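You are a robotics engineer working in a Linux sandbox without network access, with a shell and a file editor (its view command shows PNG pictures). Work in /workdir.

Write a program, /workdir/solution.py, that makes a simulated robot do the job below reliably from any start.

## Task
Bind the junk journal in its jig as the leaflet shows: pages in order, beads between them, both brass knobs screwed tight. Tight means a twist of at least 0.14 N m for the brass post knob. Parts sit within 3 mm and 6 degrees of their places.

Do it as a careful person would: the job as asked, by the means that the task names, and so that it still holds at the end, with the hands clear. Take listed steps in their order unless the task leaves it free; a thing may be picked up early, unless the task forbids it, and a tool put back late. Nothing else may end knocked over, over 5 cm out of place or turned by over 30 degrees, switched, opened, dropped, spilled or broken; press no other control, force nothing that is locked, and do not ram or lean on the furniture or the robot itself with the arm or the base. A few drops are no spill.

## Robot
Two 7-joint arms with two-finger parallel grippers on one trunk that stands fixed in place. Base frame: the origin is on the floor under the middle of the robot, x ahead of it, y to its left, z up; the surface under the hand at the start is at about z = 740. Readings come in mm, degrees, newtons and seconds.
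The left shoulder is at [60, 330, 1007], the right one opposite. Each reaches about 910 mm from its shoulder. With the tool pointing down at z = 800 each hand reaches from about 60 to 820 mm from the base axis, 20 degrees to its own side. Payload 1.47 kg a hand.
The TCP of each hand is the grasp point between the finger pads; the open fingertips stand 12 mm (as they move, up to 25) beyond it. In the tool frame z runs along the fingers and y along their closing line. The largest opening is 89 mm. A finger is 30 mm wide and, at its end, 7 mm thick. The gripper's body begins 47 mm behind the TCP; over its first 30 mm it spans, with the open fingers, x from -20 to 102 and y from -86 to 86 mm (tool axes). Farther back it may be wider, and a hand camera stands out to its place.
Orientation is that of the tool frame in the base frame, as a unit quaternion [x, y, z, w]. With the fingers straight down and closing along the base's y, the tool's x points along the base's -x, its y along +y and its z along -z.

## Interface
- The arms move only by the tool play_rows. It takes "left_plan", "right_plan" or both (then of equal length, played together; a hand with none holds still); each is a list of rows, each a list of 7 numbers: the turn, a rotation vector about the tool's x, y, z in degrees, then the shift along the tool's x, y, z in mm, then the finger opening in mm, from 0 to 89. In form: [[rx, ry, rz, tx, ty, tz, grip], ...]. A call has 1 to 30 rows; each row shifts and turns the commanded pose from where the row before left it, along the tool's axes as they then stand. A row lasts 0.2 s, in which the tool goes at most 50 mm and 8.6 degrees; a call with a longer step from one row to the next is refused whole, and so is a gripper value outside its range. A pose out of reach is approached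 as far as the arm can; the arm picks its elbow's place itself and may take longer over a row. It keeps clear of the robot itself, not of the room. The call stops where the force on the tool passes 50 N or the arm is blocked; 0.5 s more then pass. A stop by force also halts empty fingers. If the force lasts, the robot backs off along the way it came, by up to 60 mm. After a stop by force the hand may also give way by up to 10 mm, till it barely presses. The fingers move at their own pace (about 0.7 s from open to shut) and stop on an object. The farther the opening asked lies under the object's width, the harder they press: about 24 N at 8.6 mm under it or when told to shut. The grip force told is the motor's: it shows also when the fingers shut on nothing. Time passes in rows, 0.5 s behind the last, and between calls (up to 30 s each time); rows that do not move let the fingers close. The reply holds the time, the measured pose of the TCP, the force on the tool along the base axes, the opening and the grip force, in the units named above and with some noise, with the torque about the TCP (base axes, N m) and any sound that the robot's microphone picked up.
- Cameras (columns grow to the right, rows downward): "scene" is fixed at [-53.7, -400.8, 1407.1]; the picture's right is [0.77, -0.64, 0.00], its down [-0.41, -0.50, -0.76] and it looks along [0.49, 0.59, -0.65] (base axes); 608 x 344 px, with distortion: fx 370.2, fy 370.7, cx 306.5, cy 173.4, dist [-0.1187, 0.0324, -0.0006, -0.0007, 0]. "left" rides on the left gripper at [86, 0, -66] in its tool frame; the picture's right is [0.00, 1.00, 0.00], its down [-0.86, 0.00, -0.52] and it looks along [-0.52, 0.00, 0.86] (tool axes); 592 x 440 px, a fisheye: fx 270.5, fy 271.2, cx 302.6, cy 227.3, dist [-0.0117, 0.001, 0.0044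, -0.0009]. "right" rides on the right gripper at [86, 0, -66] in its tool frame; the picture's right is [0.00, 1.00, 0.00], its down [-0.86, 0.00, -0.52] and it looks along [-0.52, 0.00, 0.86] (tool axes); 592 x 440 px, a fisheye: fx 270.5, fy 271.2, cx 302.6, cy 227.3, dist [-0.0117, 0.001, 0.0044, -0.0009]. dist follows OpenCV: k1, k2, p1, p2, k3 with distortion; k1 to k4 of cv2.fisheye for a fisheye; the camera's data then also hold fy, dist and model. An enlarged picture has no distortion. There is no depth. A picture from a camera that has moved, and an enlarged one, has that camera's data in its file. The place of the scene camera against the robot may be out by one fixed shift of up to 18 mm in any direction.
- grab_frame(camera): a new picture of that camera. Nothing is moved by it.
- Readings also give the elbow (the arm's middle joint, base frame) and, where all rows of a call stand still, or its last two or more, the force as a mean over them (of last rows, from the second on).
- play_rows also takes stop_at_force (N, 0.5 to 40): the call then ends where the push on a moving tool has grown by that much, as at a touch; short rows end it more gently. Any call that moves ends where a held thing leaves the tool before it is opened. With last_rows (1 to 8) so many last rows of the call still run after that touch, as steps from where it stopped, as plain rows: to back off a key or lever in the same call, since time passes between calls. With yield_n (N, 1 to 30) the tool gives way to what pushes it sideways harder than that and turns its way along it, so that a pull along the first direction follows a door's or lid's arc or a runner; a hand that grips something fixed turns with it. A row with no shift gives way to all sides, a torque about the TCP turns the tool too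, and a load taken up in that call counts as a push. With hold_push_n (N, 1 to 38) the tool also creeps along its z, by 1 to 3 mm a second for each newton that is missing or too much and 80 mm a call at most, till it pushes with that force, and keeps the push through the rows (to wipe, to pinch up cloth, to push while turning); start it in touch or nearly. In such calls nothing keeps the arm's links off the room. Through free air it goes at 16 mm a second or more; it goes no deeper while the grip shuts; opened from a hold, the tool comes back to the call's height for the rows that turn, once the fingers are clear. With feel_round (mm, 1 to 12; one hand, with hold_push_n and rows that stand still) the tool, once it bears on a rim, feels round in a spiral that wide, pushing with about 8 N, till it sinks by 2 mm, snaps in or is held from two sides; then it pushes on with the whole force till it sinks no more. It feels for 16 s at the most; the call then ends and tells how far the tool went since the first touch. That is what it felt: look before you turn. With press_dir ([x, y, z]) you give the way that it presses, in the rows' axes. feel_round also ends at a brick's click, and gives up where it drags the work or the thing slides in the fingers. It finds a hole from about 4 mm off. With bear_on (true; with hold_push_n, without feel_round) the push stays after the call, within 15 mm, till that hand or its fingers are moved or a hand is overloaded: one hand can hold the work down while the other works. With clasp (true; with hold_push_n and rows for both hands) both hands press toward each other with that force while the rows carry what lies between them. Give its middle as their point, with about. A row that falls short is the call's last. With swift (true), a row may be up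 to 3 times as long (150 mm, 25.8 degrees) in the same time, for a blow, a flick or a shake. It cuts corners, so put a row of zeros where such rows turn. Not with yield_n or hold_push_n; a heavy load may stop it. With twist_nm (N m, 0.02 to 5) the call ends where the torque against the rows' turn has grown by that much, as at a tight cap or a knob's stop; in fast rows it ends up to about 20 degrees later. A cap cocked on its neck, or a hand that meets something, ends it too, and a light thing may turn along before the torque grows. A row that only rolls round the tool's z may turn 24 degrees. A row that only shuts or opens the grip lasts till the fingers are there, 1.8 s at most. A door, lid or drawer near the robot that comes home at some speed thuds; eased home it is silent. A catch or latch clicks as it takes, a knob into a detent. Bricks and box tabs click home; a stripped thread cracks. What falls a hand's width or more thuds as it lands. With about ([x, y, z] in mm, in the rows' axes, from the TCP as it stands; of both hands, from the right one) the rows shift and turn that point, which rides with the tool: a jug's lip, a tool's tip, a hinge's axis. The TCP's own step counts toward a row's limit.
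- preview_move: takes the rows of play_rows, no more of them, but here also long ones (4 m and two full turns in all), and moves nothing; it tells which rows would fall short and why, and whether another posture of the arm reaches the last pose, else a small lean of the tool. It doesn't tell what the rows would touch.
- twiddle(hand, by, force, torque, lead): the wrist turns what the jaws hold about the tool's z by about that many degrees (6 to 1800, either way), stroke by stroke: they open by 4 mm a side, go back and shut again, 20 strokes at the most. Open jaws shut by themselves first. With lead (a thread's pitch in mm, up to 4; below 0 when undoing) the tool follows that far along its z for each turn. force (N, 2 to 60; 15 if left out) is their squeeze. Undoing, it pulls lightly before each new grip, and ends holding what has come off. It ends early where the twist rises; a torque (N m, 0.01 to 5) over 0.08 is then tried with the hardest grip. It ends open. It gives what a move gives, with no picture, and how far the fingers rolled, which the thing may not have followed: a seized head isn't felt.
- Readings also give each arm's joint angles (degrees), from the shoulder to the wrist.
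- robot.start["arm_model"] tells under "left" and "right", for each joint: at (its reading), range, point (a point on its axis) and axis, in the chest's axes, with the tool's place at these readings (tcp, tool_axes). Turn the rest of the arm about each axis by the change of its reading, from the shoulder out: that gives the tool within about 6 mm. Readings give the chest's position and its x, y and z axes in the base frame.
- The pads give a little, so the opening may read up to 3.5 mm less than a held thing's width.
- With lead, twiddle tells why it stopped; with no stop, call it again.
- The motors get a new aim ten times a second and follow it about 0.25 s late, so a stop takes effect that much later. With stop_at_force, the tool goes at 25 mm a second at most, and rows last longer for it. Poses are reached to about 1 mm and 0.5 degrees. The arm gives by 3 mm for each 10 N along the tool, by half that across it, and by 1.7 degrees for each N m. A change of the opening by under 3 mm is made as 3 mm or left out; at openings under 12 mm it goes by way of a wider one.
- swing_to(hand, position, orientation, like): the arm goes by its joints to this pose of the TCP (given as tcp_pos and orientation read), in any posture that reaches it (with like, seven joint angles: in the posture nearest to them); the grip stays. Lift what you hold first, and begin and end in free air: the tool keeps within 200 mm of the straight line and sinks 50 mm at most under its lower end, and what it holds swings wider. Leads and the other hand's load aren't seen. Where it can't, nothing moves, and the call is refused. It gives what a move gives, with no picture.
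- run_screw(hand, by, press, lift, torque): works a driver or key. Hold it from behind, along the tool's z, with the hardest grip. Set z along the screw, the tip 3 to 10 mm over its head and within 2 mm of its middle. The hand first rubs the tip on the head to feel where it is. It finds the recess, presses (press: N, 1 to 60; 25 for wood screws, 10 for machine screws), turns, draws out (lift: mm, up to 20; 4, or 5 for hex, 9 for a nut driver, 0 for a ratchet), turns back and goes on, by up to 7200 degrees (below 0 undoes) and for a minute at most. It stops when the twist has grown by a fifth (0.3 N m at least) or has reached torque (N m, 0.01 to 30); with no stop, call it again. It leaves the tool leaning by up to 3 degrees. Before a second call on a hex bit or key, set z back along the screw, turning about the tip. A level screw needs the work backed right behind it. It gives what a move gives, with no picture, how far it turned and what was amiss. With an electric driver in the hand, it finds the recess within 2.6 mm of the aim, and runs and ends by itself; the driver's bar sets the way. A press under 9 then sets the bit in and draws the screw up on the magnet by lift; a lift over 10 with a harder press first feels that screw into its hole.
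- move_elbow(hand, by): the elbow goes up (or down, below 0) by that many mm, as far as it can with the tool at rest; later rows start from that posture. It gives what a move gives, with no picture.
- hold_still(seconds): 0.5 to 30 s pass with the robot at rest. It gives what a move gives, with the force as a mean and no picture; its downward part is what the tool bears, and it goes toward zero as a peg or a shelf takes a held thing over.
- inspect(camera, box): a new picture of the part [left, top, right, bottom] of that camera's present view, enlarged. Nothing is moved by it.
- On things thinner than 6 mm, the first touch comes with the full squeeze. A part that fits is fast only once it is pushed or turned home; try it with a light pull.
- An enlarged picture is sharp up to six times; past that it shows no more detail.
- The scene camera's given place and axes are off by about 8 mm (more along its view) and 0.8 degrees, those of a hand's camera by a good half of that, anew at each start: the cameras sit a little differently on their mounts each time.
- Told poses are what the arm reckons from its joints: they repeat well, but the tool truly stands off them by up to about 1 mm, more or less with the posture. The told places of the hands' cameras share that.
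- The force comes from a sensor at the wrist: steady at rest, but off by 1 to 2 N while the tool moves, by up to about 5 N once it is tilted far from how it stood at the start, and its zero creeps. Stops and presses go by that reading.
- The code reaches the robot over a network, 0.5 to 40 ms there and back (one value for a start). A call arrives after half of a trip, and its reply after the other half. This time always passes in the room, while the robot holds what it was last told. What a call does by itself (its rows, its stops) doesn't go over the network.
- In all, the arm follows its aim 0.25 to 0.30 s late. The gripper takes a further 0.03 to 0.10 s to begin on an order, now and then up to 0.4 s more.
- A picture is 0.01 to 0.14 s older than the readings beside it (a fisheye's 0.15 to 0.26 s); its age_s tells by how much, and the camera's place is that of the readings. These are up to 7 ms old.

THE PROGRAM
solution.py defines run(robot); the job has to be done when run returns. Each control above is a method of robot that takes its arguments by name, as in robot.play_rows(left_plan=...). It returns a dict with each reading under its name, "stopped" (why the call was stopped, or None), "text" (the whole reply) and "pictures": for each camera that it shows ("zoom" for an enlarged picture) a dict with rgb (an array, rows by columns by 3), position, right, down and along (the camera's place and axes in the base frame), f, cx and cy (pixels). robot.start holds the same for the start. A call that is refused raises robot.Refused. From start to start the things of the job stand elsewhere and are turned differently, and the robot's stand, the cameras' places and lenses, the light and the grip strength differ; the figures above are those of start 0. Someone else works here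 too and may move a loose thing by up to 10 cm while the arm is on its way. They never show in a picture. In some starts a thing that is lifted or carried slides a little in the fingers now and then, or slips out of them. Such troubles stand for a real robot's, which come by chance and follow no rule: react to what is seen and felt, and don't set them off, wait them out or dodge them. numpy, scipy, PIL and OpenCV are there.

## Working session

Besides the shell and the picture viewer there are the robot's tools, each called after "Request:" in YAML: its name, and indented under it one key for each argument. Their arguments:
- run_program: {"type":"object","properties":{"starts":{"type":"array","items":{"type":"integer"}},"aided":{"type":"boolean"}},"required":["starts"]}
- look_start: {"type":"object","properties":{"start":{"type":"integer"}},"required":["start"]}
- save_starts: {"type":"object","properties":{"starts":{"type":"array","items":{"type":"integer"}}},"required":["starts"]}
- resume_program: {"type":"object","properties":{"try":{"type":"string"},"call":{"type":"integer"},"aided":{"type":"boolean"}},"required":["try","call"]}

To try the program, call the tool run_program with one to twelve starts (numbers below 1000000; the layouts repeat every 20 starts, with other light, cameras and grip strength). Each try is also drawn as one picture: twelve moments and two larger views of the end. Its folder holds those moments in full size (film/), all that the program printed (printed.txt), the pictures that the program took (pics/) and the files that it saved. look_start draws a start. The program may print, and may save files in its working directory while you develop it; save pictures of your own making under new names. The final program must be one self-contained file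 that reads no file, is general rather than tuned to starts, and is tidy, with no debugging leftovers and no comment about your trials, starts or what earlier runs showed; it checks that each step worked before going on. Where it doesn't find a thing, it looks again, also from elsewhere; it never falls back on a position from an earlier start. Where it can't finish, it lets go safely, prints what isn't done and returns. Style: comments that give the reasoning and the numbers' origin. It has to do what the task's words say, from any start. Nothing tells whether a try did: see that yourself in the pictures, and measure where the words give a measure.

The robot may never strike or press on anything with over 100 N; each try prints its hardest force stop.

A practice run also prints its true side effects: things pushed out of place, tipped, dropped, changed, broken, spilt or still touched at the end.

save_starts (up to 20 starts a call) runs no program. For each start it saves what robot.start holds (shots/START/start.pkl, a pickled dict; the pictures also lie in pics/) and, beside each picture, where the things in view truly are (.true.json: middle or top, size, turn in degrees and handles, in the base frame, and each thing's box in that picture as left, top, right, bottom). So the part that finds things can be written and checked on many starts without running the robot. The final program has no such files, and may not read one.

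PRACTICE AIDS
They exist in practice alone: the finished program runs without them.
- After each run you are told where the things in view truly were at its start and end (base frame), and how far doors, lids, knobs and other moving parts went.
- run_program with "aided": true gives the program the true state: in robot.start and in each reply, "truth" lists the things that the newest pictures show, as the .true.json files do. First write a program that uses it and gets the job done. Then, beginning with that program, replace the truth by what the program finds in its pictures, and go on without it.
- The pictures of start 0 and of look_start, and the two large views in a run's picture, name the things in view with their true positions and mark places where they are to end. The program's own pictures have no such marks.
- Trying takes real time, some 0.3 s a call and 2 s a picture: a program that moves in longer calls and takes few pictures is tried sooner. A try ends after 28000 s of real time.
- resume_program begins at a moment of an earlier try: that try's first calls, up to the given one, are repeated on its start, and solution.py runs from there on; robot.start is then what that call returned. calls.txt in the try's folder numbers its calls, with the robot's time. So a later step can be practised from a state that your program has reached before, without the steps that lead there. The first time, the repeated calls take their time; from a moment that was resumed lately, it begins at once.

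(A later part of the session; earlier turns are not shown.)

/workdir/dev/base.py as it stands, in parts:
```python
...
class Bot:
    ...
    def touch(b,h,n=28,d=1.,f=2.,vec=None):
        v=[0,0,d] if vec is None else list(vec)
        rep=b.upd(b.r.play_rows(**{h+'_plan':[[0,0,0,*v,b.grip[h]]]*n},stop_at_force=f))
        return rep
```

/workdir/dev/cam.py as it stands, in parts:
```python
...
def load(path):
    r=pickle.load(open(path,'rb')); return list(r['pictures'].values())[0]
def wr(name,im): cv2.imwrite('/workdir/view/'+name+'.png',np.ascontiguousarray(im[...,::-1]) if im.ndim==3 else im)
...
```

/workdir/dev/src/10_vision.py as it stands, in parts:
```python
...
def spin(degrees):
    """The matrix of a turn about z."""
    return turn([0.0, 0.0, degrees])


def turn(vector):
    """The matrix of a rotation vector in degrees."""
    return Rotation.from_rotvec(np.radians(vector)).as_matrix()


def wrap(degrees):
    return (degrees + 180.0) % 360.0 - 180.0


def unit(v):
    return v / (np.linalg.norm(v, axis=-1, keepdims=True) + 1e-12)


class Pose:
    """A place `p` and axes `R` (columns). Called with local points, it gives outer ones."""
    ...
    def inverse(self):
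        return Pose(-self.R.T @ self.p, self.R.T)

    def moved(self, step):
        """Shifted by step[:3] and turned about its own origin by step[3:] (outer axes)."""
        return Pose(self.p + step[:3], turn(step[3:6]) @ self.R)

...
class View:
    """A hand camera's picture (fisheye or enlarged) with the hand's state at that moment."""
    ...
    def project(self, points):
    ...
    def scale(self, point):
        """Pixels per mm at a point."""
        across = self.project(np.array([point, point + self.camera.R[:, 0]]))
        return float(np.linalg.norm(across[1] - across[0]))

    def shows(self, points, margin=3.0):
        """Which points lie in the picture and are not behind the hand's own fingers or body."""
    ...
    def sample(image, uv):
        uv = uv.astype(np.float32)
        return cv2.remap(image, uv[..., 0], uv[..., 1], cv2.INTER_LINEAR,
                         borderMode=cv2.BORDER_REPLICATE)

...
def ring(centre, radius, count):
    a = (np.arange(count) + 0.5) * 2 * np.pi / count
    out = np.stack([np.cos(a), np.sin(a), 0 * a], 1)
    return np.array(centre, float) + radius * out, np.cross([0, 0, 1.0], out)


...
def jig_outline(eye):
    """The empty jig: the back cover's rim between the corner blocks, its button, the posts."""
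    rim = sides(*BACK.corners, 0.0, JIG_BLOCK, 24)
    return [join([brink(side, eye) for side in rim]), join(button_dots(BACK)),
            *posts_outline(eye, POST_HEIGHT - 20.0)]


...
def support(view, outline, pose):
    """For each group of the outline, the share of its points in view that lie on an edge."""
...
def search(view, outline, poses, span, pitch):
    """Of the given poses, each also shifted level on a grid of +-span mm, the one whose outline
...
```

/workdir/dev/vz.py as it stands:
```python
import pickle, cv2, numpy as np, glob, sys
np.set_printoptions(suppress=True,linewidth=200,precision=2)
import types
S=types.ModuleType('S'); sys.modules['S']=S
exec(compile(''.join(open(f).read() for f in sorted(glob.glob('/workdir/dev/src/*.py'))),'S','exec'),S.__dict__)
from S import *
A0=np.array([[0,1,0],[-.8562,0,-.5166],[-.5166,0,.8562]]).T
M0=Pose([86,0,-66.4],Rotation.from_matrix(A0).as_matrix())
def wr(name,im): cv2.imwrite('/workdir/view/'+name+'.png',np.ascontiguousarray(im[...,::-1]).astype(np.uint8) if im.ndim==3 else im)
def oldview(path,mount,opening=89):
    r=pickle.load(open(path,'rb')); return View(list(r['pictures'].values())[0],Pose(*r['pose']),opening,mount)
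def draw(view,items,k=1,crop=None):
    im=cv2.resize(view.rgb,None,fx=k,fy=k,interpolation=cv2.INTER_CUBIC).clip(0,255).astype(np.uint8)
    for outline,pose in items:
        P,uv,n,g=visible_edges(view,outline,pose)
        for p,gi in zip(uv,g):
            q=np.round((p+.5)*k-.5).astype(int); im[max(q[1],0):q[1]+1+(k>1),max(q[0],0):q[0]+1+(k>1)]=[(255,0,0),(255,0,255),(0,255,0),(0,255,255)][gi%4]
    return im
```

```bash
cd /workdir/dev; cat > src/00_head.py <<'E'
"""Binds the junk journal in its jig, as the leaflet shows."""

import math
from dataclasses import dataclass
from functools import partial

import cv2
import numpy as np
from scipy.optimize import least_squares
from scipy.spatial.transform import Rotation

# --------------------------------------------------------------------------------------
# The kit. Lengths are in mm, measured on calibrated close-ups and by touch.
#
# A leaf (page or cover) has its origin on its top face, midway between its two holes. Its x
# runs along the spine, its y from the button toward the spine. The jig has the frame of the
# back cover in it. A bead or knob has its origin in the middle of its top.
# --------------------------------------------------------------------------------------


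@dataclass(frozen=True)
class Leaf:
    name: str
    corners: tuple          # (low x, low y), (high x, high y)
    height: float           # of the board itself
    radius: float           # of its button, by which it is carried
    button_height: float
    scrap_turn: float       # degrees by which its white scrap is glued on askew
    colour: tuple           # this and the next two: RGB in daylight, for finding it
    button_colour: tuple
    motif: tuple            # blots on the scrap: (x, y, half length, half width, colour)


@dataclass(frozen=True)
class Puck:
    name: str
    radius: float
    height: float


PAGE_CORNERS = ((-49.5, -119.0), (49.5, 15.0))
COVER_CORNERS = ((-52.5, -122.0), (52.5, 18.0))
TRAY_BROWN, SCRAP_WHITE, TEAL = (132, 104, 76), (200, 203, 200), (62, 98, 112)
FOLIAGE = (-11, -43, 7, 14, (125, 150, 120))

CREAM = Leaf("cream page", PAGE_CORNERS, 2.0, 12.0, 9.0, -2.0, (196, 198, 180), (150, 152, 140),
             ((-10, -42, 14, 17, (120, 145, 118)), (12, -47, 19, 9, (115, 140, 112))))
PINK = Leaf("pink page", PAGE_CORNERS, 2.0, 12.0, 9.0, -1.0, (190, 142, 154), (125, 92, 104),
            ((15, -47, 14, 14, (185, 115, 105)), FOLIAGE))
BLUE = Leaf("blue page", PAGE_CORNERS, 2.0, 12.0, 9.0, 0.0, (108, 145, 190), (72, 98, 130),
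            ((9, -45, 9, 22, (70, 105, 160)), (-5, -45, 9, 15, (70, 105, 160))))
BROWN = Leaf("brown page", PAGE_CORNERS, 2.0, 12.0, 9.0, 1.0, (130, 104, 76), (88, 69, 57),
             ((19, -46, 12, 10, (152, 58, 84)), FOLIAGE))
FRONT = Leaf("front cover", COVER_CORNERS, 3.0, 14.0, 11.0, 2.0, TEAL, (92, 70, 58),
             ((15, -46, 14, 14, (135, 115, 175)), FOLIAGE))
BACK = Leaf("back cover", COVER_CORNERS, 3.0, 12.0, 9.0, 0.0, TEAL, (92, 70, 58), ())
BEAD = Puck("bead", 9.5, 9.0)
KNOB = Puck("knob", 11.0, 13.0)

# The leaflet's steps 3, 5, 7, 9 and 11. Two beads go on before each; the knobs are step 12.
LEAVES = (CREAM, PINK, BLUE, BROWN, FRONT)

POST_X = (-30.0, 30.0)
POST_RADIUS, POST_HEIGHT = 2.42, 65.0
HOLE_RADIUS = 3.2
BUTTON_Y = -92.0
DOT_OFFSET, DOT_RADIUS, DOT_DEPTH = 2.5, 1.0, 1.2
SCRAP_Y, SCRAP_HALF = -45.0, np.array([40.0, 28.0])
BEAD_BORE, BEAD_BEVEL = 3.25, 1.0
KNOB_FLAT = 10.0
JIG_BLOCK = 28.0            # length of the corner blocks along the back cover's rim
JIG_MARGIN = 14.0           # the jig's base stands out this far round the back cover
BACK_BEVEL = 0.8
TABLE_Z = 740.0             # given with the robot; what matters is felt again by touch
TRAY_Z, BACK_Z = TABLE_Z + 6.0, TABLE_Z + 18.0

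FISHEYE_CIRCLE=290.; FAINT_EDGE=2.0
FINGER_PROFILE=([0,10,12,30,45],[9,9,14,18,45])
def finger_reach(opening): return float(np.interp(opening,[0,14,19,28,35,45,60,89],[24.3,25.4,25.5,25.2,24.7,24.,21.3,12.3]))


E
sed -i 's/rim = sides(\*BACK.corners, 0.0, JIG_BLOCK, 24)/rim = sides(*BACK.corners, -BACK_BEVEL, JIG_BLOCK, 24)/' src/10_vision.py
cat > src/20_find.py <<'E'
# --------------------------------------------------------------------------------------
# Finding things in wide pictures, by matching painted likenesses on a plan of the table
# --------------------------------------------------------------------------------------

def plan(view, centre, half, z, pitch):
    """The picture laid flat on the level z: (image, where it is valid, its points). Columns
    run along the base's x and rows along its y."""
    x, y = (c + np.arange(-h, h + 1e-6, pitch) for c, h in zip(centre, half))
    points = np.stack(np.meshgrid(x, y, [z]), -1)[:, :, 0]
    return view.sample(view.rgb, view.project(points)), view.shows(points), points


def hues(rgb):
    """Brightness and two colour ratios as logarithms, so that a colour cast or a shadow only
    adds a constant. Brightness varies most with the light and so counts least."""
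    r, g, b = np.moveaxis(np.log(np.asarray(rgb, np.float32) + 8.0), -1, 0)
    return np.stack([0.17 * (r + g + b), r - g, b - g], -1)


def leaf_likeness(leaf, pitch):
    """A leaf with a strip of tray round it, in hues; its middle is the leaf's middle."""
    (x0, y0), (x1, y1) = leaf.corners
    margin = JIG_MARGIN if leaf is BACK else 7.0
    nx, ny = (2 * int((size / 2 + margin) / pitch) + 1 for size in (x1 - x0, y1 - y0))
    x, y = np.meshgrid(*((np.arange(4 * n) - (4 * n - 1) / 2) * pitch / 4 for n in (nx, ny)))
    y = y + (y0 + y1) / 2
    image = np.full(x.shape + (3,), TRAY_BROWN, np.float32)
    image[(abs(x) < x1) & (y > y0) & (y < y1)] = leaf.colour
    if leaf.motif:
        image[(abs(x) < SCRAP_HALF[0]) & (abs(y - SCRAP_Y) < SCRAP_HALF[1])] = SCRAP_WHITE
    for cx, cy, rx, ry, colour in leaf.motif:
        image[np.hypot((x - cx) / rx, (y - cy) / ry) < 1] = colour
    image[np.hypot(x, y - BUTTON_Y) < leaf.radius + 1] = leaf.button_colour
    return hues(cv2.resize(image, (nx, ny), interpolation=cv2.INTER_AREA))


def find_leaves(view, leaves, centre, half, z, ignore=None):
    """The best match of each leaf, lying any way round on the level z: {leaf: (score, pose)}.
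    `ignore` tells for points whether a leaf's middle cannot be there."""
    pitch = 3.0
    image, valid, points = plan(view, centre, half, z, pitch / 2)
    image = hues(cv2.GaussianBlur(image, (0, 0), 0.8))
    image[~valid] = hues(TRAY_BROWN)
    likeness = {leaf: leaf_likeness(leaf, pitch) for leaf in leaves}
    best = {leaf: (-1.0, None) for leaf in leaves}
    for angle in np.arange(-90.0, 90.0, 6.0):
        R = spin(angle)[:2, :2]
        reach = np.abs(R.T) @ half
        nx, ny = (2 * reach / pitch).astype(int) + 1
        corner = np.array(centre[:2]) - R @ reach
        to_plan = np.c_[2 * R, (corner - points[0, 0, :2]) / (pitch / 2)]
        turned = cv2.warpAffine(image, to_plan, (nx, ny), borderValue=hues(TRAY_BROWN).tolist(),
                                flags=cv2.INTER_LINEAR | cv2.WARP_INVERSE_MAP)
        # A little fixed grain keeps blank areas from matching everything perfectly.
        turned += np.random.default_rng(0).normal(0, 0.01, turned.shape).astype(np.float32)
        for leaf, template in likeness.items():
            rows, cols = template.shape[:2]
            u, v = np.meshgrid(np.arange(nx - cols + 1), np.arange(ny - rows + 1))
            middles = corner + pitch * np.stack([u + cols // 2, v + rows // 2], -1) @ R.T
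            barred = ignore(middles) if ignore else False
            for flip in (0, 180):
                score = cv2.matchTemplate(turned, template[::-1, ::-1] if flip else template,
                                          cv2.TM_CCOEFF_NORMED)
                score = np.where(barred, -1.0, score)
                at = np.unravel_index(score.argmax(), score.shape)
                if score[at] > best[leaf][0]:
                    middle = Pose([*middles[at], z], spin(angle + flip))
                    best[leaf] = float(score[at]), middle @ Pose(-leaf_middle(leaf))
    return best


def leaf_middle(leaf):
    return np.array([0.0, (leaf.corners[0][1] + leaf.corners[1][1]) / 2, 0.0])


def peaks(score, points, least, apart):
    """The places of a score map's maxima over `least`, best first."""
    top = (score >= cv2.dilate(score, np.ones((apart, apart), np.uint8))) & (score > least)
    return sorted(zip(score[top].tolist(), points[top]), key=lambda peak: -peak[0])


def find_pucks(view, puck, centre, half, z):
    """Likely beads or knobs with their tops on the level z: [(score, place)], best first."""
    image, valid, points = plan(view, centre, half, z, 1.0)
    image = hues(cv2.GaussianBlur(image, (0, 0), 0.7))
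    r = np.hypot(*np.mgrid[-16:17, -16:17])

    def mean(layer, inner, outer):
        zone = ((r >= inner) & (r < outer)).astype(np.float32)
        return cv2.filter2D(layer, -1, zone / zone.sum())

    def band(layer, inner, outer):
        middle = mean(layer, inner, outer)
        return middle, np.sqrt(np.maximum(mean(layer * layer, inner, outer) - middle ** 2, 0))

    light, red, blue = np.moveaxis(image, -1, 0)
    if puck is BEAD:
        # An even, pale ring of bare wood with a dark bore, lighter than what is round it.
        face, uneven = band(light, 4.5, 8.0)
        score = np.minimum(face - mean(light, 0.0, 2.5), 2.5 * (face - mean(light, 10.5, 14.0)))
        wooden = (mean(blue, 4.5, 8.0) < 0.1) & (mean(red, 4.5, 8.0) > -0.1)
        score = np.where(wooden, score - uneven, 0.0)
    else:
        # Brass, dull or shining, has far less blue than any wood here, without being redder.
        yellow = -blue - np.abs(red - 0.1)
        face, uneven = band(yellow, 0.0, 9.0)
        score = face - mean(yellow, 13.0, 16.0) - uneven
    score = score * cv2.erode(valid.astype(np.uint8), np.ones((15, 15), np.uint8))
    return peaks(score.astype(np.float32), points, 0.08, 17)


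E
cat > t_find.py <<'E'
from vz import *
import json,time
def startview(i,h='left'):
    d=pickle.load(open(f'/workdir/shots/{i}/start.pkl','rb'))
    return View(d['pictures'][h],Pose(d[h+'_tcp_pos'],Rotation.from_quat(d[h+'_orientation']).as_matrix()),89,M0)
def truth(i):
    th={}
    for c in ('scene','left','right'):
        for t in json.load(open(f'/workdir/shots/{i}/pics/000_{c}.true.json'))['things']: th[(t['name'],tuple(t['centre']))]=t
    return list(th.values())
if __name__=='__main__':
  for i in range(20):
    v=startview(i); T=truth(i); t0=time.time()
    f=find_leaves(v,LEAVES+(BACK,),(440,170),np.array([260,580]),750)
    s=f'{i} %.1fs '%(time.time()-t0)
    for leaf,(sc,p) in f.items():
        if leaf is BACK: s+=f' back {sc:.2f} {p(leaf_middle(leaf))[:2].round()} {p.yaw:.0f}'; continue
        t=[t for t in T if t['name'].split()[0]==leaf.name.split()[0]][0]
        s+=f' {leaf.name[:3]} {sc:.2f} {np.linalg.norm(p(leaf_middle(leaf))[:2]-t["centre"][:2]):.0f}/{wrap(p.yaw-90-t["yaw"]):.0f}'
    print(s)
    for puck,nm in ((BEAD,'spacer'),(KNOB,'brass')):
        c=find_pucks(v,puck,(440,170),np.array([260,580]),746+puck.height)
        tp=np.array([t['centre'][:2] for t in T if t['name'].startswith(nm)])
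        good=[a for a,p in c if np.linalg.norm(tp-p[:2],axis=1).min()<12]; bad=[(round(a,2),p[:2].astype(int).tolist()) for a,p in c if np.linalg.norm(tp-p[:2],axis=1).min()>=12]
        print('     ',nm,len(good),np.round([min(good),max(good)],2) if good else None,len(bad),bad[:3])
E
python3 t_find.py
```

```text
0 5.1s  cre 0.92 6/0 pin 0.76 6/0 blu 0.89 8/0 bro 0.93 3/0 fro 0.87 6/0 back 0.95 [423. 223.] -0
      spacer 10 [0.28 0.39] 2 [(0.1, [601, 343]), (0.08, [644, 144])]
      brass 1 [0.2 0.2] 85 [(0.51, [423, 183]), (0.41, [661, 228]), (0.34, [669, 52])]
1 5.3s  cre 0.90 9/1 pin 0.87 17/1 blu 0.86 15/1 bro 0.93 11/1 fro 0.88 5/0 back 0.92 [531. 220.] -0
      spacer 10 [0.23 0.4 ] 0 []
      brass 0 None 66 [(0.53, [529, 180]), (0.31, [533, -20]), (0.25, [562, -103])]
2 5.1s  cre 0.87 5/-2 pin 0.58 201/-2 blu 0.84 8/-2 bro 0.90 3/-2 fro 0.86 2/0 back 0.92 [426. 223.] -0
      spacer 10 [0.29 0.49] 0 []
      brass 0 None 101 [(0.56, [426, 182]), (0.42, [656, 154]), (0.29, [602, 157])]
3 5.2s  cre 0.89 14/1 pin 0.88 17/1 blu 0.87 17/1 bro 0.93 11/1 fro 0.86 5/0 back 0.92 [480. 163.] -0
      spacer 10 [0.09 0.18] 0 []
      brass 1 [0.23 0.23] 67 [(0.45, [478, 124]), (0.29, [671, 16]), (0.22, [479, -84])]
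4 5.2s  cre 0.89 5/-2 pin 0.86 5/-2 blu 0.87 7/-2 bro 0.90 1/-2 fro 0.86 12/0 back 0.93 [525.  76.] -0
      spacer 4 [0.21 0.26] 6 [(0.2, [371, -182]), (0.2, [422, -182]), (0.15, [389, -225])]
      brass 0 None 60 [(0.34, [524, 36]), (0.27, [685, -33]), (0.27, [500, -250])]
5 5.2s  cre 0.89 7/-2 pin 0.81 9/-2 blu 0.87 10/-2 bro 0.87 6/-2 fro 0.90 4/-1 back 0.94 [474.  70.] -0
      spacer 10 [0.38 0.56] 3 [(0.11, [645, 0]), (0.1, [700, 111]), (0.1, [693, -40])]
      brass 1 [0.21 0.21] 79 [(0.38, [474, 31]), (0.35, [679, 21]), (0.26, [700, 130])]
6 5.1s  cre 0.88 7/2 pin 0.88 9/2 blu 0.86 10/2 bro 0.94 6/2 fro 0.90 4/0 back 0.93 [474. 118.] -0
      spacer 10 [0.34 0.45] 0 []
      brass 1 [0.29 0.29] 87 [(0.58, [474, 78]), (0.37, [478, -130]), (0.35, [688, -39])]
7 5.1s  cre 0.89 8/0 pin 0.86 14/0 blu 0.86 14/0 bro 0.92 11/0 fro 0.78 4/0 back 0.91 [579. 217.] -0
      spacer 10 [0.2  0.38] 0 []
      brass 0 None 68 [(0.43, [578, 178]), (0.3, [575, -26]), (0.27, [585, -36])]
8 5.2s  cre 0.90 11/1 pin 0.69 20/1 blu 0.88 17/1 bro 0.91 13/1 fro 0.87 4/0 back 0.93 [480. 118.] -0
      spacer 10 [0.5 0.6] 1 [(0.13, [700, 117])]
      brass 1 [0.26 0.26] 88 [(0.62, [480, 76]), (0.34, [650, 22]), (0.31, [506, -194])]
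9 4.6s  cre 0.88 14/3 pin 0.88 17/3 blu 0.87 20/3 bro 0.94 11/3 fro 0.87 6/0 back 0.93 [522.  67.] -0
      spacer 10 [0.34 0.44] 0 []
      brass 1 [0.26 0.26] 74 [(0.54, [522, 25]), (0.3, [527, -182]), (0.25, [543, -263])]
10 4.8s  cre 0.86 2/1 pin 0.86 4/1 blu 0.82 5/1 bro 0.92 5/1 fro 0.88 3/1 back 0.92 [480. 175.] -0
      spacer 10 [0.2 0.3] 0 []
      brass 1 [0.3 0.3] 66 [(0.36, [479, 133]), (0.31, [658, 23]), (0.25, [511, -163])]
11 5.5s  cre 0.90 3/1 pin 0.59 200/1 blu 0.87 6/1 bro 0.94 4/1 fro 0.87 5/0 back 0.91 [480. 121.] -0
      spacer 10 [0.56 0.7 ] 2 [(0.09, [545, 210]), (0.09, [469, 212])]
      brass 1 [0.24 0.24] 88 [(0.51, [480, 79]), (0.47, [700, 70]), (0.33, [644, 69])]
12 5.0s  cre 0.84 6/2 pin 0.85 9/2 blu 0.82 6/2 bro 0.92 6/2 fro 0.86 4/-2 back 0.92 [426. 223.] -0
      spacer 10 [0.25 0.37] 2 [(0.09, [626, 417]), (0.08, [700, 41])]
      brass 1 [0.16 0.16] 102 [(0.53, [425, 182]), (0.41, [673, 296]), (0.4, [658, 109])]
13 5.0s  cre 0.90 9/-2 pin 0.58 201/-2 blu 0.70 11/-2 bro 0.66 11/-2 fro 0.89 9/0 back 0.93 [435. 172.] -0
      spacer 5 [0.33 0.54] 1 [(0.12, [629, 307])]
      brass 1 [0.09 0.09] 85 [(0.54, [434, 132]), (0.43, [700, -2]), (0.4, [696, 187])]
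14 5.1s  cre 0.82 1/3 pin 0.83 3/-3 blu 0.79 4/3 bro 0.91 3/3 fro 0.86 4/-1 back 0.91 [429. 220.] -0
      spacer 10 [0.1  0.22] 0 []
      brass 1 [0.21 0.21] 82 [(0.52, [428, 178]), (0.39, [672, 117]), (0.33, [616, 118])]
15 5.3s  cre 0.90 11/0 pin 0.90 10/0 blu 0.88 13/0 bro 0.93 8/0 fro 0.86 8/-1 back 0.92 [471. 220.] -0
      spacer 10 [0.31 0.41] 2 [(0.09, [679, 206]), (0.08, [679, 411])]
      brass 1 [0.29 0.29] 107 [(0.58, [468, 179]), (0.38, [683, 113]), (0.35, [468, -34])]
16 5.2s  cre 0.90 15/0 pin 0.88 19/0 blu 0.88 20/0 bro 0.94 13/0 fro 0.85 1/2 back 0.91 [579. 166.] -0
      spacer 10 [0.42 0.56] 0 []
      brass 1 [0.27 0.27] 74 [(0.53, [577, 127]), (0.32, [564, -78]), (0.25, [594, -173])]
17 5.0s  cre 0.89 5/1 pin 0.58 194/1 blu 0.85 4/1 bro 0.73 3/7 fro 0.82 4/0 back 0.90 [423. 268.] -0
      spacer 5 [0.29 0.57] 2 [(0.09, [637, 490]), (0.08, [648, 343])]
      brass 1 [0.21 0.21] 94 [(0.51, [684, 174]), (0.4, [422, 229]), (0.36, [629, 179])]
18 5.0s  cre 0.88 4/1 pin 0.58 194/1 blu 0.86 5/1 bro 0.87 5/1 fro 0.89 5/3 back 0.92 [423. 121.] -0
      spacer 9 [0.34 0.55] 4 [(0.17, [673, 23]), (0.12, [655, 140]), (0.09, [613, 23])]
      brass 1 [0.2 0.2] 79 [(0.41, [643, 45]), (0.41, [421, 81]), (0.26, [608, -19])]
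19 5.3s  cre 0.91 6/-1 pin 0.59 197/-1 blu 0.84 6/-1 bro 0.88 9/-1 fro 0.90 8/0 back 0.92 [432. 226.] -0
      spacer 10 [0.37 0.58] 1 [(0.1, [637, 401])]
      brass 0 None 105 [(0.58, [432, 186]), (0.47, [666, 89]), (0.44, [686, 281])]
```

```bash
cd /workdir/dev; cat > t.py <<'E'
from t_find import *
ims=[];ys=[]
for i in range(20):
    t=[t for t in truth(i) if 'knob' in t['name']][0]
    for h in ('left','right'):
        v=startview(i,h); im,_,_=plan(v,(t['centre'][0]+22,t['centre'][1]),(55,30),755,.6)
        ims.append(im)
wr('a',np.vstack([np.hstack(ims[k:k+8]) for k in range(0,40,8)]))
E
python3 t.py
```

```text
(no output)
```

View /workdir/view/a.png

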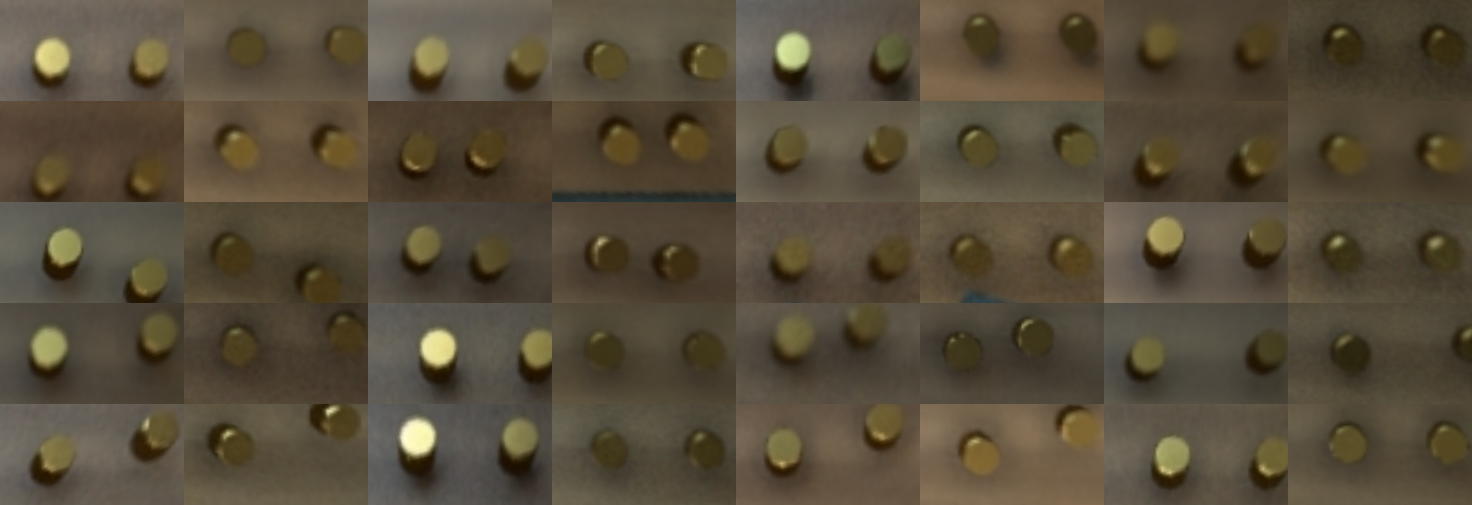

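```bash
cd /workdir/dev; python3 - <<'E'
s=open('src/20_find.py').read()
old=s[s.index("        # Brass, dull or shining"):s.index("    score = score * cv2.erode")]
new='''        # Brass, dull or shining, has far less blue than the wood, and about as much red.
        face, uneven = band(-blue, 0.0, 9.0)
        wood = np.maximum(mean(-blue, 13.0, 16.0), np.percentile(-blue[valid], 35))
        redness = np.abs(mean(red, 0.0, 9.0) - np.median(red[valid]))
        score = face - wood - 0.5 * uneven - np.maximum(redness - 0.15, 0.0)
'''
s=s.replace(old,new); open('src/20_find.py','w').write(s)
s=open('src/00_head.py').read()
s=s[:s.index('FISHEYE_CIRCLE=290')]+'''# --------------------------------------------------------------------------------------
# The robot
# --------------------------------------------------------------------------------------

FINGERS_DOWN = np.diag([-1.0, 1.0, -1.0])
FINGER_WIDTH = 30.0
# A finger's thickness against the distance back from its tip, with 2 mm to spare.
FINGER_PROFILE = ((0.0, 10.0, 12.0, 30.0, 45.0), (9.0, 9.0, 14.0, 18.0, 45.0))
FISHEYE_CIRCLE = 290.0      # radius of the lit part of a hand camera's picture, in pixels
FAINT_EDGE = 2.0            # grey levels a pixel: about twice what the grain alone gives
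# Pointing down, a hand gets about 715 mm from its shoulder's axis; keep off full stretch.
REACH = 695.0
TIP_GAP = 0.8               # fingertips stay this far over the surface that a part lies on
POST_GAP = 12.0             # whatever travels over the jig stays this far over the posts


def finger_reach(opening):
    """How far the fingertips stand beyond the TCP, as felt on the table at these openings."""
    return float(np.interp(opening, (0, 14, 19, 28, 35, 45, 60, 89),
                           (24.3, 25.4, 25.5, 25.2, 24.7, 24.0, 21.3, 12.3)))


class Miss(Exception):
    """One attempt at a step went wrong; the step can be tried again."""


class GiveUp(Exception):
    """The job cannot be finished."""


'''
open('src/00_head.py','w').write(s)
E
cat > src/30_hand.py <<'E'
# --------------------------------------------------------------------------------------
# One arm with its gripper and camera
# --------------------------------------------------------------------------------------

def upright(place, yaw):
    """A tool pose with the fingers straight down. At yaw 0 they close along the base's y and
    the camera is on the robot's side."""
    return Pose(place, spin(yaw) @ FINGERS_DOWN)


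def raised(pose, by):
    return Pose(pose.p + [0.0, 0.0, by], pose.R)


def at_height(pose, z):
    return raised(pose, z - pose.p[2])


def wrist_yaw(yaw):
    """A yaw as the wrist must take it: its range lies almost wholly on the positive side."""
    return (yaw + 45.0) % 360.0 - 45.0


class Hand:
    def __init__(self, robot, readings, side):
        self.robot, self.readings, self.side = robot, readings, side
        self.order = self.opening
        self.home = self.pose
        self.shoulder = np.add(readings["chest position"], readings["arm_model"][side]["point"][0])
        picture = readings["pictures"][side]
        axes = np.array([picture[axis] for axis in ("right", "down", "along")]).T
        camera = Pose(picture["position"], Rotation.from_matrix(axes).as_matrix())
        self.mount = self.pose.inverse() @ camera

    @property
    def pose(self):
        axes = Rotation.from_quat(self.readings[self.side + "_orientation"]).as_matrix()
        return Pose(self.readings[self.side + "_tcp_pos"], axes)

    @property
    def opening(self):
        return self.readings[self.side + "_grip_width"]

    def stretch(self, place):
        return float(np.linalg.norm(place[:2] - self.shoulder[:2]))

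    def within_reach(self, place):
        """The nearest place to this one that the hand gets to while pointing down."""
        away = np.append(place[:2] - self.shoulder[:2], 0.0)
        return place + unit(away) * (np.clip(self.stretch(place), 230.0, REACH - 15.0)
                                     - self.stretch(place))

    # ---- moving ----

    def call(self, control, **arguments):
        reply = getattr(self.robot, control)(**arguments)
        self.readings.update(reply)
        return reply

    def play(self, rows, **options):
        """Plays rows of six numbers at the ordered opening; tells whether they were stopped."""
        for first in range(0, len(rows), 30):
            plan_rows = [[*map(float, row), float(self.order)] for row in rows[first:first + 30]]
            if self.call("play_rows", **{self.side + "_plan": plan_rows}, **options)["stopped"]:
                return True
        return False

    @staticmethod
    def rows(start, end, step):
        """Rows along the straight line between two poses, at most `step` mm and 8 degrees each."""
        swing = wrist_yaw(end.yaw) - wrist_yaw(start.yaw)
        if abs(swing) > 150.0:
            half = Pose((start.p + end.p) / 2, spin(swing / 2) @ start.R)
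            return Hand.rows(start, half, step) + Hand.rows(half, end, step)
        twist = Rotation.from_matrix(start.R.T @ end.R).as_rotvec(degrees=True)
        shift = end.p - start.p
        count = math.ceil(max(1.0, np.linalg.norm(shift) / step, np.linalg.norm(twist) / 8.0))
        return [[*twist / count, *(start.R @ turn(twist * i / count)).T @ shift / count]
                for i in range(count)]

    def go(self, *poses, step=40.0):
        """Through free air by way of the poses. Two rows of rest end it, as a picture is up to
        0.26 s old and has to show the hand standing still."""
        for _ in range(3):
            way = (self.pose,) + poses
            rows = [row for a, b in zip(way, way[1:]) for row in self.rows(a, b, step)]
            stopped = self.play(rows + [[0.0] * 6] * 2)
            off = self.pose.inverse() @ poses[-1]
            if np.linalg.norm(off.p) < 2.5 and Rotation.from_matrix(off.R).magnitude() < 0.02:
                return
            if stopped and "force" in self.readings["stopped"]:
                break
            poses = poses[-1:]
        raise Miss(f"the {self.side} hand did not get to {np.round(poses[-1].p)}")

    def feel(self, target, step, force):
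        """Toward the target till the push grows by `force`; tells whether it touched. The stop
        comes 0.25 s late, so the step per row sets how hard the touch gets."""
        return self.play(self.rows(self.pose, target, step), stop_at_force=force)

    def settle(self, target, drop):
        """Comes down the last `drop` mm to the target in single steps, steering by the readings.
        The arm ignores orders under about 1 mm and ends long ones up to 1 mm off, but follows
        small corrections that ride on a 1.2 mm step down."""
        for height in np.arange(drop - 1.2, -0.1, -1.2):
            now = self.pose
            aside = 0.7 * (target.p - now.p)
            aside[2] = min(-1.0, target.p[2] + height - now.p[2])
            twist = 0.5 * Rotation.from_matrix(now.R.T @ target.R).as_rotvec(degrees=True)
            if self.play([[*twist, *now.R.T @ aside]], stop_at_force=3.0):
                return True
        return False

    def grip(self, opening):
        self.order = opening
        self.play([[0.0] * 6] * 2)

    def holds(self, part):
        """The pads give, so the opening reads up to 3.5 mm under the width of what they hold."""
        return self.order < self.opening - 2.0 and -4.5 < self.opening - 2 * part.radius < 1.5

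    # ---- looking ----

    def view(self, picture):
        return View(picture, self.pose, self.opening, self.mount)

    def wide(self):
        return self.view(self.call("grab_frame", camera=self.side)["pictures"][self.side])

    def close_up(self, points, margin):
        """An enlarged picture of the points, with `margin` mm round them."""
        fisheye = self.view(self.robot.start["pictures"][self.side])
        rows, cols = fisheye.rgb.shape[:2]
        points = np.array(points, float).reshape(-1, 3)
        uv = fisheye.project(points)
        # Under a sixth of the picture's width, enlarging shows no more detail.
        half = np.ptp(uv, axis=0).max() / 2 + margin * fisheye.scale(points.mean(0))
        half = min(max(half, cols / 12), rows / 2)
        middle = np.clip((uv.min(0) + uv.max(0)) / 2, half, [cols - half, rows - half])
        box = [int(v) for v in (*middle - half, *middle + half)]
        return self.view(self.call("inspect", camera=self.side, box=box)["pictures"]["zoom"])


E
cat > src/40_measure.py <<'E'
# --------------------------------------------------------------------------------------
# Measuring things in close-ups
# --------------------------------------------------------------------------------------

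def outline_of(part):
    if isinstance(part, Leaf):
        return partial(leaf_outline, part)
    return bead_outline if part is BEAD else knob_outline


def extent(part):
    """Points round a part, in its own frame, for framing a close-up."""
    if isinstance(part, Leaf):
        (x0, y0), (x1, y1) = part.corners
        return np.array([[x, y, 0.0] for x in (x0, x1) for y in (y0, y1)])
    return ring([0, 0, 0], part.radius, 4)[0]


def handle(part):
    """The point between the fingertips when the part is held, in the part's frame."""
    if isinstance(part, Leaf):
        return np.array([0.0, BUTTON_Y, TIP_GAP])
    return np.array([0.0, 0.0, TIP_GAP - part.height + (1.5 if part is KNOB else 0.0)])


def grasp(part):
    """The tool's pose in the frame of the part that it holds. The fingers close along a leaf's
    length, so that its weight cannot pivot it between them."""
    return upright(handle(part) + [0, 0, finger_reach(2 * part.radius)], 0.0)


def measure(view, part, guess, span, spread, turns=(0.0,)):
    """The part's pose, from a guess within `span` mm; None unless its edges bear it out."""
    outline = outline_of(part)
    pivot = Pose(leaf_middle(part) if isinstance(part, Leaf) else [0, 0, 0])
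    starts = [guess @ pivot @ Pose([0, 0, 0], spin(a)) @ pivot.inverse() for a in turns]
    start = search(view, outline, starts, span, max(0.5, span / 12))
    pose = fit([view], outline, start, spread, (2.0, 1.2, 0.7, 0.4))
    shares = support(view, outline, pose)
    return pose if np.sort(shares)[-2:].min() > 0.55 and shares.mean() > 0.55 else None


def measure_posts(view, jig, bare, span):
    """The jig's pose from its two posts, of which `bare` mm show; None if one is not there."""
    outline = partial(posts_outline, bare=bare)
    starts = [Pose(jig.p, spin(a) @ jig.R) for a in np.arange(-span, span + 0.1, 1.0)]
    pose = fit([view], outline, search(view, outline, starts, span, 0.5), (3, 3, 0, 0, 0, 3),
               (0.9, 0.6, 0.4))
    return pose if support(view, outline, pose).reshape(2, 2).mean(1).min() > 0.45 else None


def measure_post(view, top, bare):
    """The place of one post's top, from a guess within 4 mm; None if it is not there."""
    outline = partial(post_outline, bare=bare)
    pose = fit([view], outline, search(view, outline, [Pose(top)], 4.0, 0.4), (3, 3, 0, 0, 0, 0),
               (0.8, 0.5, 0.4))
    return pose.p if support(view, outline, pose).mean() > 0.5 else None


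def solve_mount(mount, sightings, leaf_z):
    """The camera's true pose on the tool, from sightings (tool pose, leaf's pose in the camera)
    of one level leaf whose height was felt. Returns it with each sighting's misfit in mm."""
    middle = Pose(leaf_middle(CREAM))
    first = sightings[0][0] @ mount @ sightings[0][1] @ middle

    def misfits(x):
        leaf = Pose([first.p[0] + x[6], first.p[1] + x[7], leaf_z], spin(first.yaw + x[8]))
        offs = [leaf.inverse() @ tool @ mount.moved(x) @ seen @ middle for tool, seen in sightings]
        # Readings and fits are good to about 0.1 mm and 0.06 degrees: a degree weighs 1.5 mm.
        return np.array([[*off.p, *1.5 * Rotation.from_matrix(off.R).as_rotvec(degrees=True)]
                         for off in offs])

    x = least_squares(lambda x: misfits(x).ravel(), np.zeros(9), loss="soft_l1", f_scale=0.2).x
    return mount.moved(x), np.abs(misfits(x)).max(1)


E
cat > src/50_job.py <<'E'
# --------------------------------------------------------------------------------------
# The job. The left hand builds.
# --------------------------------------------------------------------------------------

class Binder:
    def __init__(self, robot):
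        readings = dict(robot.start)
        self.left, self.right = Hand(robot, readings, "left"), Hand(robot, readings, "right")
        self.jig = None                 # pose of the back cover
        self.top_leaf, self.level = BACK, 0.0       # the uppermost leaf and its top's height
        self.places = {}                # where each loose leaf was last seen
        self.spot = {}                  # where to look first for the next bead or knob

    # ---- getting about ----

    @property
    def travel_z(self):
        """The TCP's height at which fingers and load pass over the posts."""
        return BACK_Z + POST_HEIGHT + POST_GAP + finger_reach(20.0) + 4.0

    def travel(self, hand, target, step=40.0):
        """Up, across above the posts, and down to the target."""
        z = self.travel_z
        way = [at_height(hand.pose, z)] if hand.pose.p[2] < z - 3.0 else []
        if target.p[2] < z - 3.0:
            way.append(at_height(target, z))
        hand.go(*way, target, step=step)

    def look_down_on(self, place, height, yaw=0.0):
        """Takes the left camera `height` mm over the place, tilted a little past it."""
        z = max(place[2] + height - 66.0, self.travel_z)
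        ahead = spin(yaw) @ [86.0 - 0.3 * height, 0.0, 0.0]
        target = self.left.within_reach(np.array([*(place + ahead)[:2], z]))
        self.travel(self.left, upright(target, yaw))

    # ---- survey ----

    def first_look(self):
        view = self.left.view(self.left.robot.start["pictures"]["left"])
        found = find_leaves(view, LEAVES + (BACK,), view.tool.p, np.array([260.0, 560.0]), TRAY_Z + 4)
        self.places = {leaf: pose for leaf, (score, pose) in found.items() if score > 0.65}
        self.jig = at_height(self.places.pop(BACK), BACK_Z)

    def sight_leaf(self, leaf):
        """The rough pose of a loose leaf from a wide picture over where it was last seen."""
        near = self.places[leaf](leaf_middle(leaf))
        self.look_down_on(near, 260.0)
        view = self.left.wide()
        score, pose = find_leaves(view, [leaf], near, np.array([170.0, 190.0]), TRAY_Z + leaf.height)[leaf]
        trace_log('sight', leaf.name, score, pose.p, pose.yaw)
        if score < 0.7:
            raise Miss(f"the {leaf.name} is not where it was")
        self.places[leaf] = pose
        return pose

    def calibrate(self, leaf):
        hand = self.left
        pose = self.sight_leaf(leaf)
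        sightings = []
        for yaw, height in ((0, 180), (0, 260), (60, 180), (130, 180), (130, 240), (20, 180)):
            self.look_down_on(pose(leaf_middle(leaf)), height, yaw)
            view = hand.close_up(pose(extent(leaf)), 14.0)
            seen = measure(view, leaf, pose, 14.0, (8, 8, 8, 2, 2, 5), (-4, -2, 0, 2, 4))
            if seen:
                seen = fit([view], outline_of(leaf), seen, (8, 8, 8, 2, 2, 5), (0.5, 0.4))
                pose = Pose(seen.p, spin(seen.yaw))
                sightings.append((view.tool, view.camera.inverse() @ seen))
        if len(sightings) < 5:
            raise Miss(f"the {leaf.name} did not show well enough to calibrate the camera")
        mount, misfit = solve_mount(hand.mount, sightings, pose.p[2])
        pose = sightings[-1][0] @ mount @ sightings[-1][1]
        hand.order = 14.0
        over = upright([*pose([0.0, BUTTON_Y, 0.0])[:2], TRAY_Z + leaf.height + leaf.button_height + finger_reach(14.0)], 20.0)
        self.travel(hand, raised(over, 7.0))
        touched = hand.feel(raised(over, -6.0), 1.0, 2.0)
        leaf_z = hand.pose.p[2] - finger_reach(14.0) - leaf.button_height
        hand.order = 50.0
        hand.go(raised(over, 20.0))
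        trace_log('calib', misfit, leaf_z, touched)
        if not touched or np.sort(misfit)[-2] > 0.6:
            raise Miss("the camera's calibration does not add up")
        hand.mount, _ = solve_mount(mount, sightings, leaf_z)
        trace_log('mount', hand.mount.p, hand.mount.R[:, 2])

    def locate_jig(self):
        hand, leaf = self.left, self.top_leaf
        near = self.jig(leaf_middle(leaf))
        self.look_down_on(near, 260.0)
        z = BACK_Z + self.level
        score, pose = find_leaves(hand.wide(), [leaf], near, np.array([180.0, 200.0]), z)[leaf]
        self.look_down_on(pose([0.0, -30.0, 0.0]), 190.0, 20.0)
        view = hand.close_up([*pose(extent(leaf)), *at_height(pose, BACK_Z)([[x, 0, POST_HEIGHT] for x in POST_X])], 12.0)
        if leaf is BACK:
            starts = [Pose(pose.p, spin(a) @ pose.R) for a in range(-5, 6)]
            pose = fit([view], jig_outline, search(view, jig_outline, starts, 9.0, 0.75), (3, 3, 0, 0, 0, 3))
        else:
            pose = measure(view, leaf, pose, 9.0, (3, 3, 1, 0, 0, 3), (-4, -2, 0, 2, 4))
        jig = pose and measure_posts(view, at_height(pose, BACK_Z), self.bare, 2.0)
        trace_log('jig', score, pose and pose.p, jig and jig.p, jig and jig.yaw)
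        if not jig:
            raise Miss("the jig's posts were not found")
        self.jig = jig

    @property
    def bare(self):
        """How much of a post's length is sure to show above the beads."""
        return float(np.clip(POST_HEIGHT - self.level - BEAD.height - 3.0, 7.0, 25.0))

    def post_top(self, post):
        return self.jig([POST_X[post], 0.0, POST_HEIGHT])

    # ---- picking up ----

    def sight_puck(self, puck):
        near = self.spot[puck]
        self.look_down_on(near, 230.0)
        view = self.left.wide()
        seen = {p: find_pucks(view, p, near, (190.0, 260.0), TRAY_Z + p.height) for p in (BEAD, KNOB)}
        trace_log('pucks', [(round(s, 2), *p[:2].astype(int).tolist()) for s, p in seen[puck][:12]])
        best = [p for s, p in seen[puck] if s > 0.4 * seen[puck][0][0] and np.linalg.norm((p - self.jig([0, -50, 0]))[:2]) > 110]
        best.sort(key=self.left.stretch)
        self.spot[puck] = np.mean(best, axis=0)
        return Pose(best[0])

    def take(self, part):
        hand = self.left
        pose = self.sight_leaf(part) if isinstance(part, Leaf) else self.sight_puck(part)
        hand.order = 2 * part.radius + 8.0
        rise = 22.0 + (part.button_height if isinstance(part, Leaf) else part.height)
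        self.travel(hand, raised(pose @ grasp(part), rise))
        view = hand.close_up(pose(extent(part)), 12.0)
        if isinstance(part, Leaf):
            seen = measure(view, part, pose, 9.0, (3, 3, 2, 0, 0, 3), (-4, -2, 0, 2, 4))
        else:
            seen = measure(view, part, pose, 7.0, (3, 3, 2, 0, 0, 0))
        trace_log('take', part.name, pose.p, seen and seen.p, seen and seen.yaw)
        if not seen:
            raise Miss(f"the {part.name} did not show from close by")
        target = seen @ grasp(part)
        hand.go(raised(target, rise - 18.0))
        touched = hand.feel(target, 2.0, 3.0)
        hand.grip(2 * part.radius - 9.0)
        trace_log('grip', touched, hand.pose.p - target.p, hand.opening, hand.readings['left_force'])
        if not hand.holds(part):
            raise Miss(f"the {part.name} is not in the fingers")
        return hand.pose.inverse() @ seen

    # ---- threading ----

    def thread(self, part, post, held):
        hand = self.left
        is_leaf = isinstance(part, Leaf)

        def over_posts(gap):
            x = 0.0 if is_leaf else POST_X[post]
            return self.jig @ Pose([x, 0.0, POST_HEIGHT + gap + part.height])

        aside = Pose([0.0, -45.0, 0.0] if is_leaf else [18.0, 0.0, 0.0])
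        self.travel(hand, over_posts(POST_GAP) @ aside @ held.inverse(), step=30.0)
        guess = hand.pose @ held
        tops = [self.post_top(i) for i in ((0, 1) if is_leaf else (post,))]
        view = hand.close_up([*guess(extent(part)), *tops, *(np.array(tops) - [0, 0, self.bare])], 5.0)
        seen = measure(view, part, guess, 4.0, (3, 3, 2, 2, 2, 3) if is_leaf else (3, 3, 1, 0, 3, 0))
        if not seen or not hand.holds(part):
            raise Miss(f"the {part.name} is no longer square in the fingers")
        was, held = held, hand.pose.inverse() @ seen
        before = self.jig
        if is_leaf:
            jig = measure_posts(view, self.jig, min(self.bare, 9.0), 3.0)
        else:
            top = measure_post(view, tops[0], min(self.bare, 15.0))
            jig = None if top is None else Pose(self.jig.p + top - tops[0], self.jig.R)
        if not jig:
            raise Miss("the posts are not where they were")
        self.jig = jig
        trace_log('held', held.p, held.p - was.p, Rotation.from_matrix(seen.R @ guess.R.T).as_rotvec(degrees=True), 'jig', jig.p - before.p, jig.yaw - before.yaw)

        def tool(gap):
            return over_posts(gap) @ held.inverse()

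        hand.go(tool(POST_GAP - 2.0), tool(6.0))
        caught = hand.settle(tool(0.0), 6.0)
        trace_log('settled', caught, (hand.pose @ held).p - over_posts(0.0).p, (hand.pose @ held).yaw - self.jig.yaw)
        if part is KNOB:
            return held
        caught = caught or hand.feel(tool(-6.0), 1.0, 3.0)
        seat = self.level + (BEAD.height if is_leaf else 0.0) - POST_HEIGHT
        if seat < -12.0:
            caught = caught or hand.feel(tool(seat + 4.0), 4.0, 4.0)
        caught = caught or hand.feel(tool(seat - 4.0), 1.0, 3.0)
        off = (hand.pose @ held).p - over_posts(seat).p
        trace_log('seated', caught, off, hand.readings['left_force'])
        if not caught or abs(off[2]) > 2.5:
            raise Miss(f"the {part.name} did not slide down to its seat")
        hand.grip(2 * part.radius + 8.0)
        hand.go(at_height(hand.pose, self.travel_z))

    def bind(self):
        self.first_look()
        self.calibrate(BLUE)
        self.locate_jig()
        self.spot = {puck: self.places[FRONT](leaf_middle(FRONT)) + [-70, -60, 0] for puck in (BEAD, KNOB)}
        for leaf in LEAVES:
            if leaf not in self.places:
                self.places[leaf] = self.places[BLUE]
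            for post in (0, 1):
                self.thread(BEAD, post, self.take(BEAD))
            self.thread(leaf, None, self.take(leaf))
            self.top_leaf, self.level = leaf, self.level + BEAD.height + leaf.height


def run(robot):
    Binder(robot).bind()
E
cat > debug_tail.py <<'E'


# ===== development only =====
import pickle as _pk, time as _time
_n = [0]
def trace_log(*a):
    def f(x):
        if isinstance(x, np.ndarray): return np.array2string(x, precision=2, suppress_small=True, max_line_width=300)
        if isinstance(x, float): return '%.2f' % x
        return str(x)
    print('#%d' % _n[0], *map(f, a), flush=True)
_call = Hand.call
def _logged(self, control, **arguments):
    _n[0] += 1
    reply = _call(self, control, **arguments)
    if reply.get('pictures'):
        pic = list(reply['pictures'].values())[0]
        _pk.dump(dict(lens={k: v for k, v in pic.items() if k != 'rgb'}, tool=(self.pose.p, self.pose.R), opening=self.opening, mount=(self.mount.p, self.mount.R)), open('v%03d.pkl' % _n[0], 'wb'))
    if reply.get('stopped') and 'as much as was asked' not in reply['stopped']: trace_log('STOP', reply['stopped'])
    for line in reply['text'].split('\n'):
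        if any(w in line for w in ('sound', 'hear', 'thud', 'click', 'crack')): trace_log('SOUND', line)
    return reply
Hand.call = _logged
E
cat > build.sh <<'E'
#!/bin/bash
cd /workdir/dev; cat src/*.py > ../solution.py; [ "$1" = final ] || cat debug_tail.py $1 >> ../solution.py; python3 -m py_compile ../solution.py && rm -rf ../__pycache__
E
chmod +x build.sh; ./build.sh
```

```text
(no output)
```

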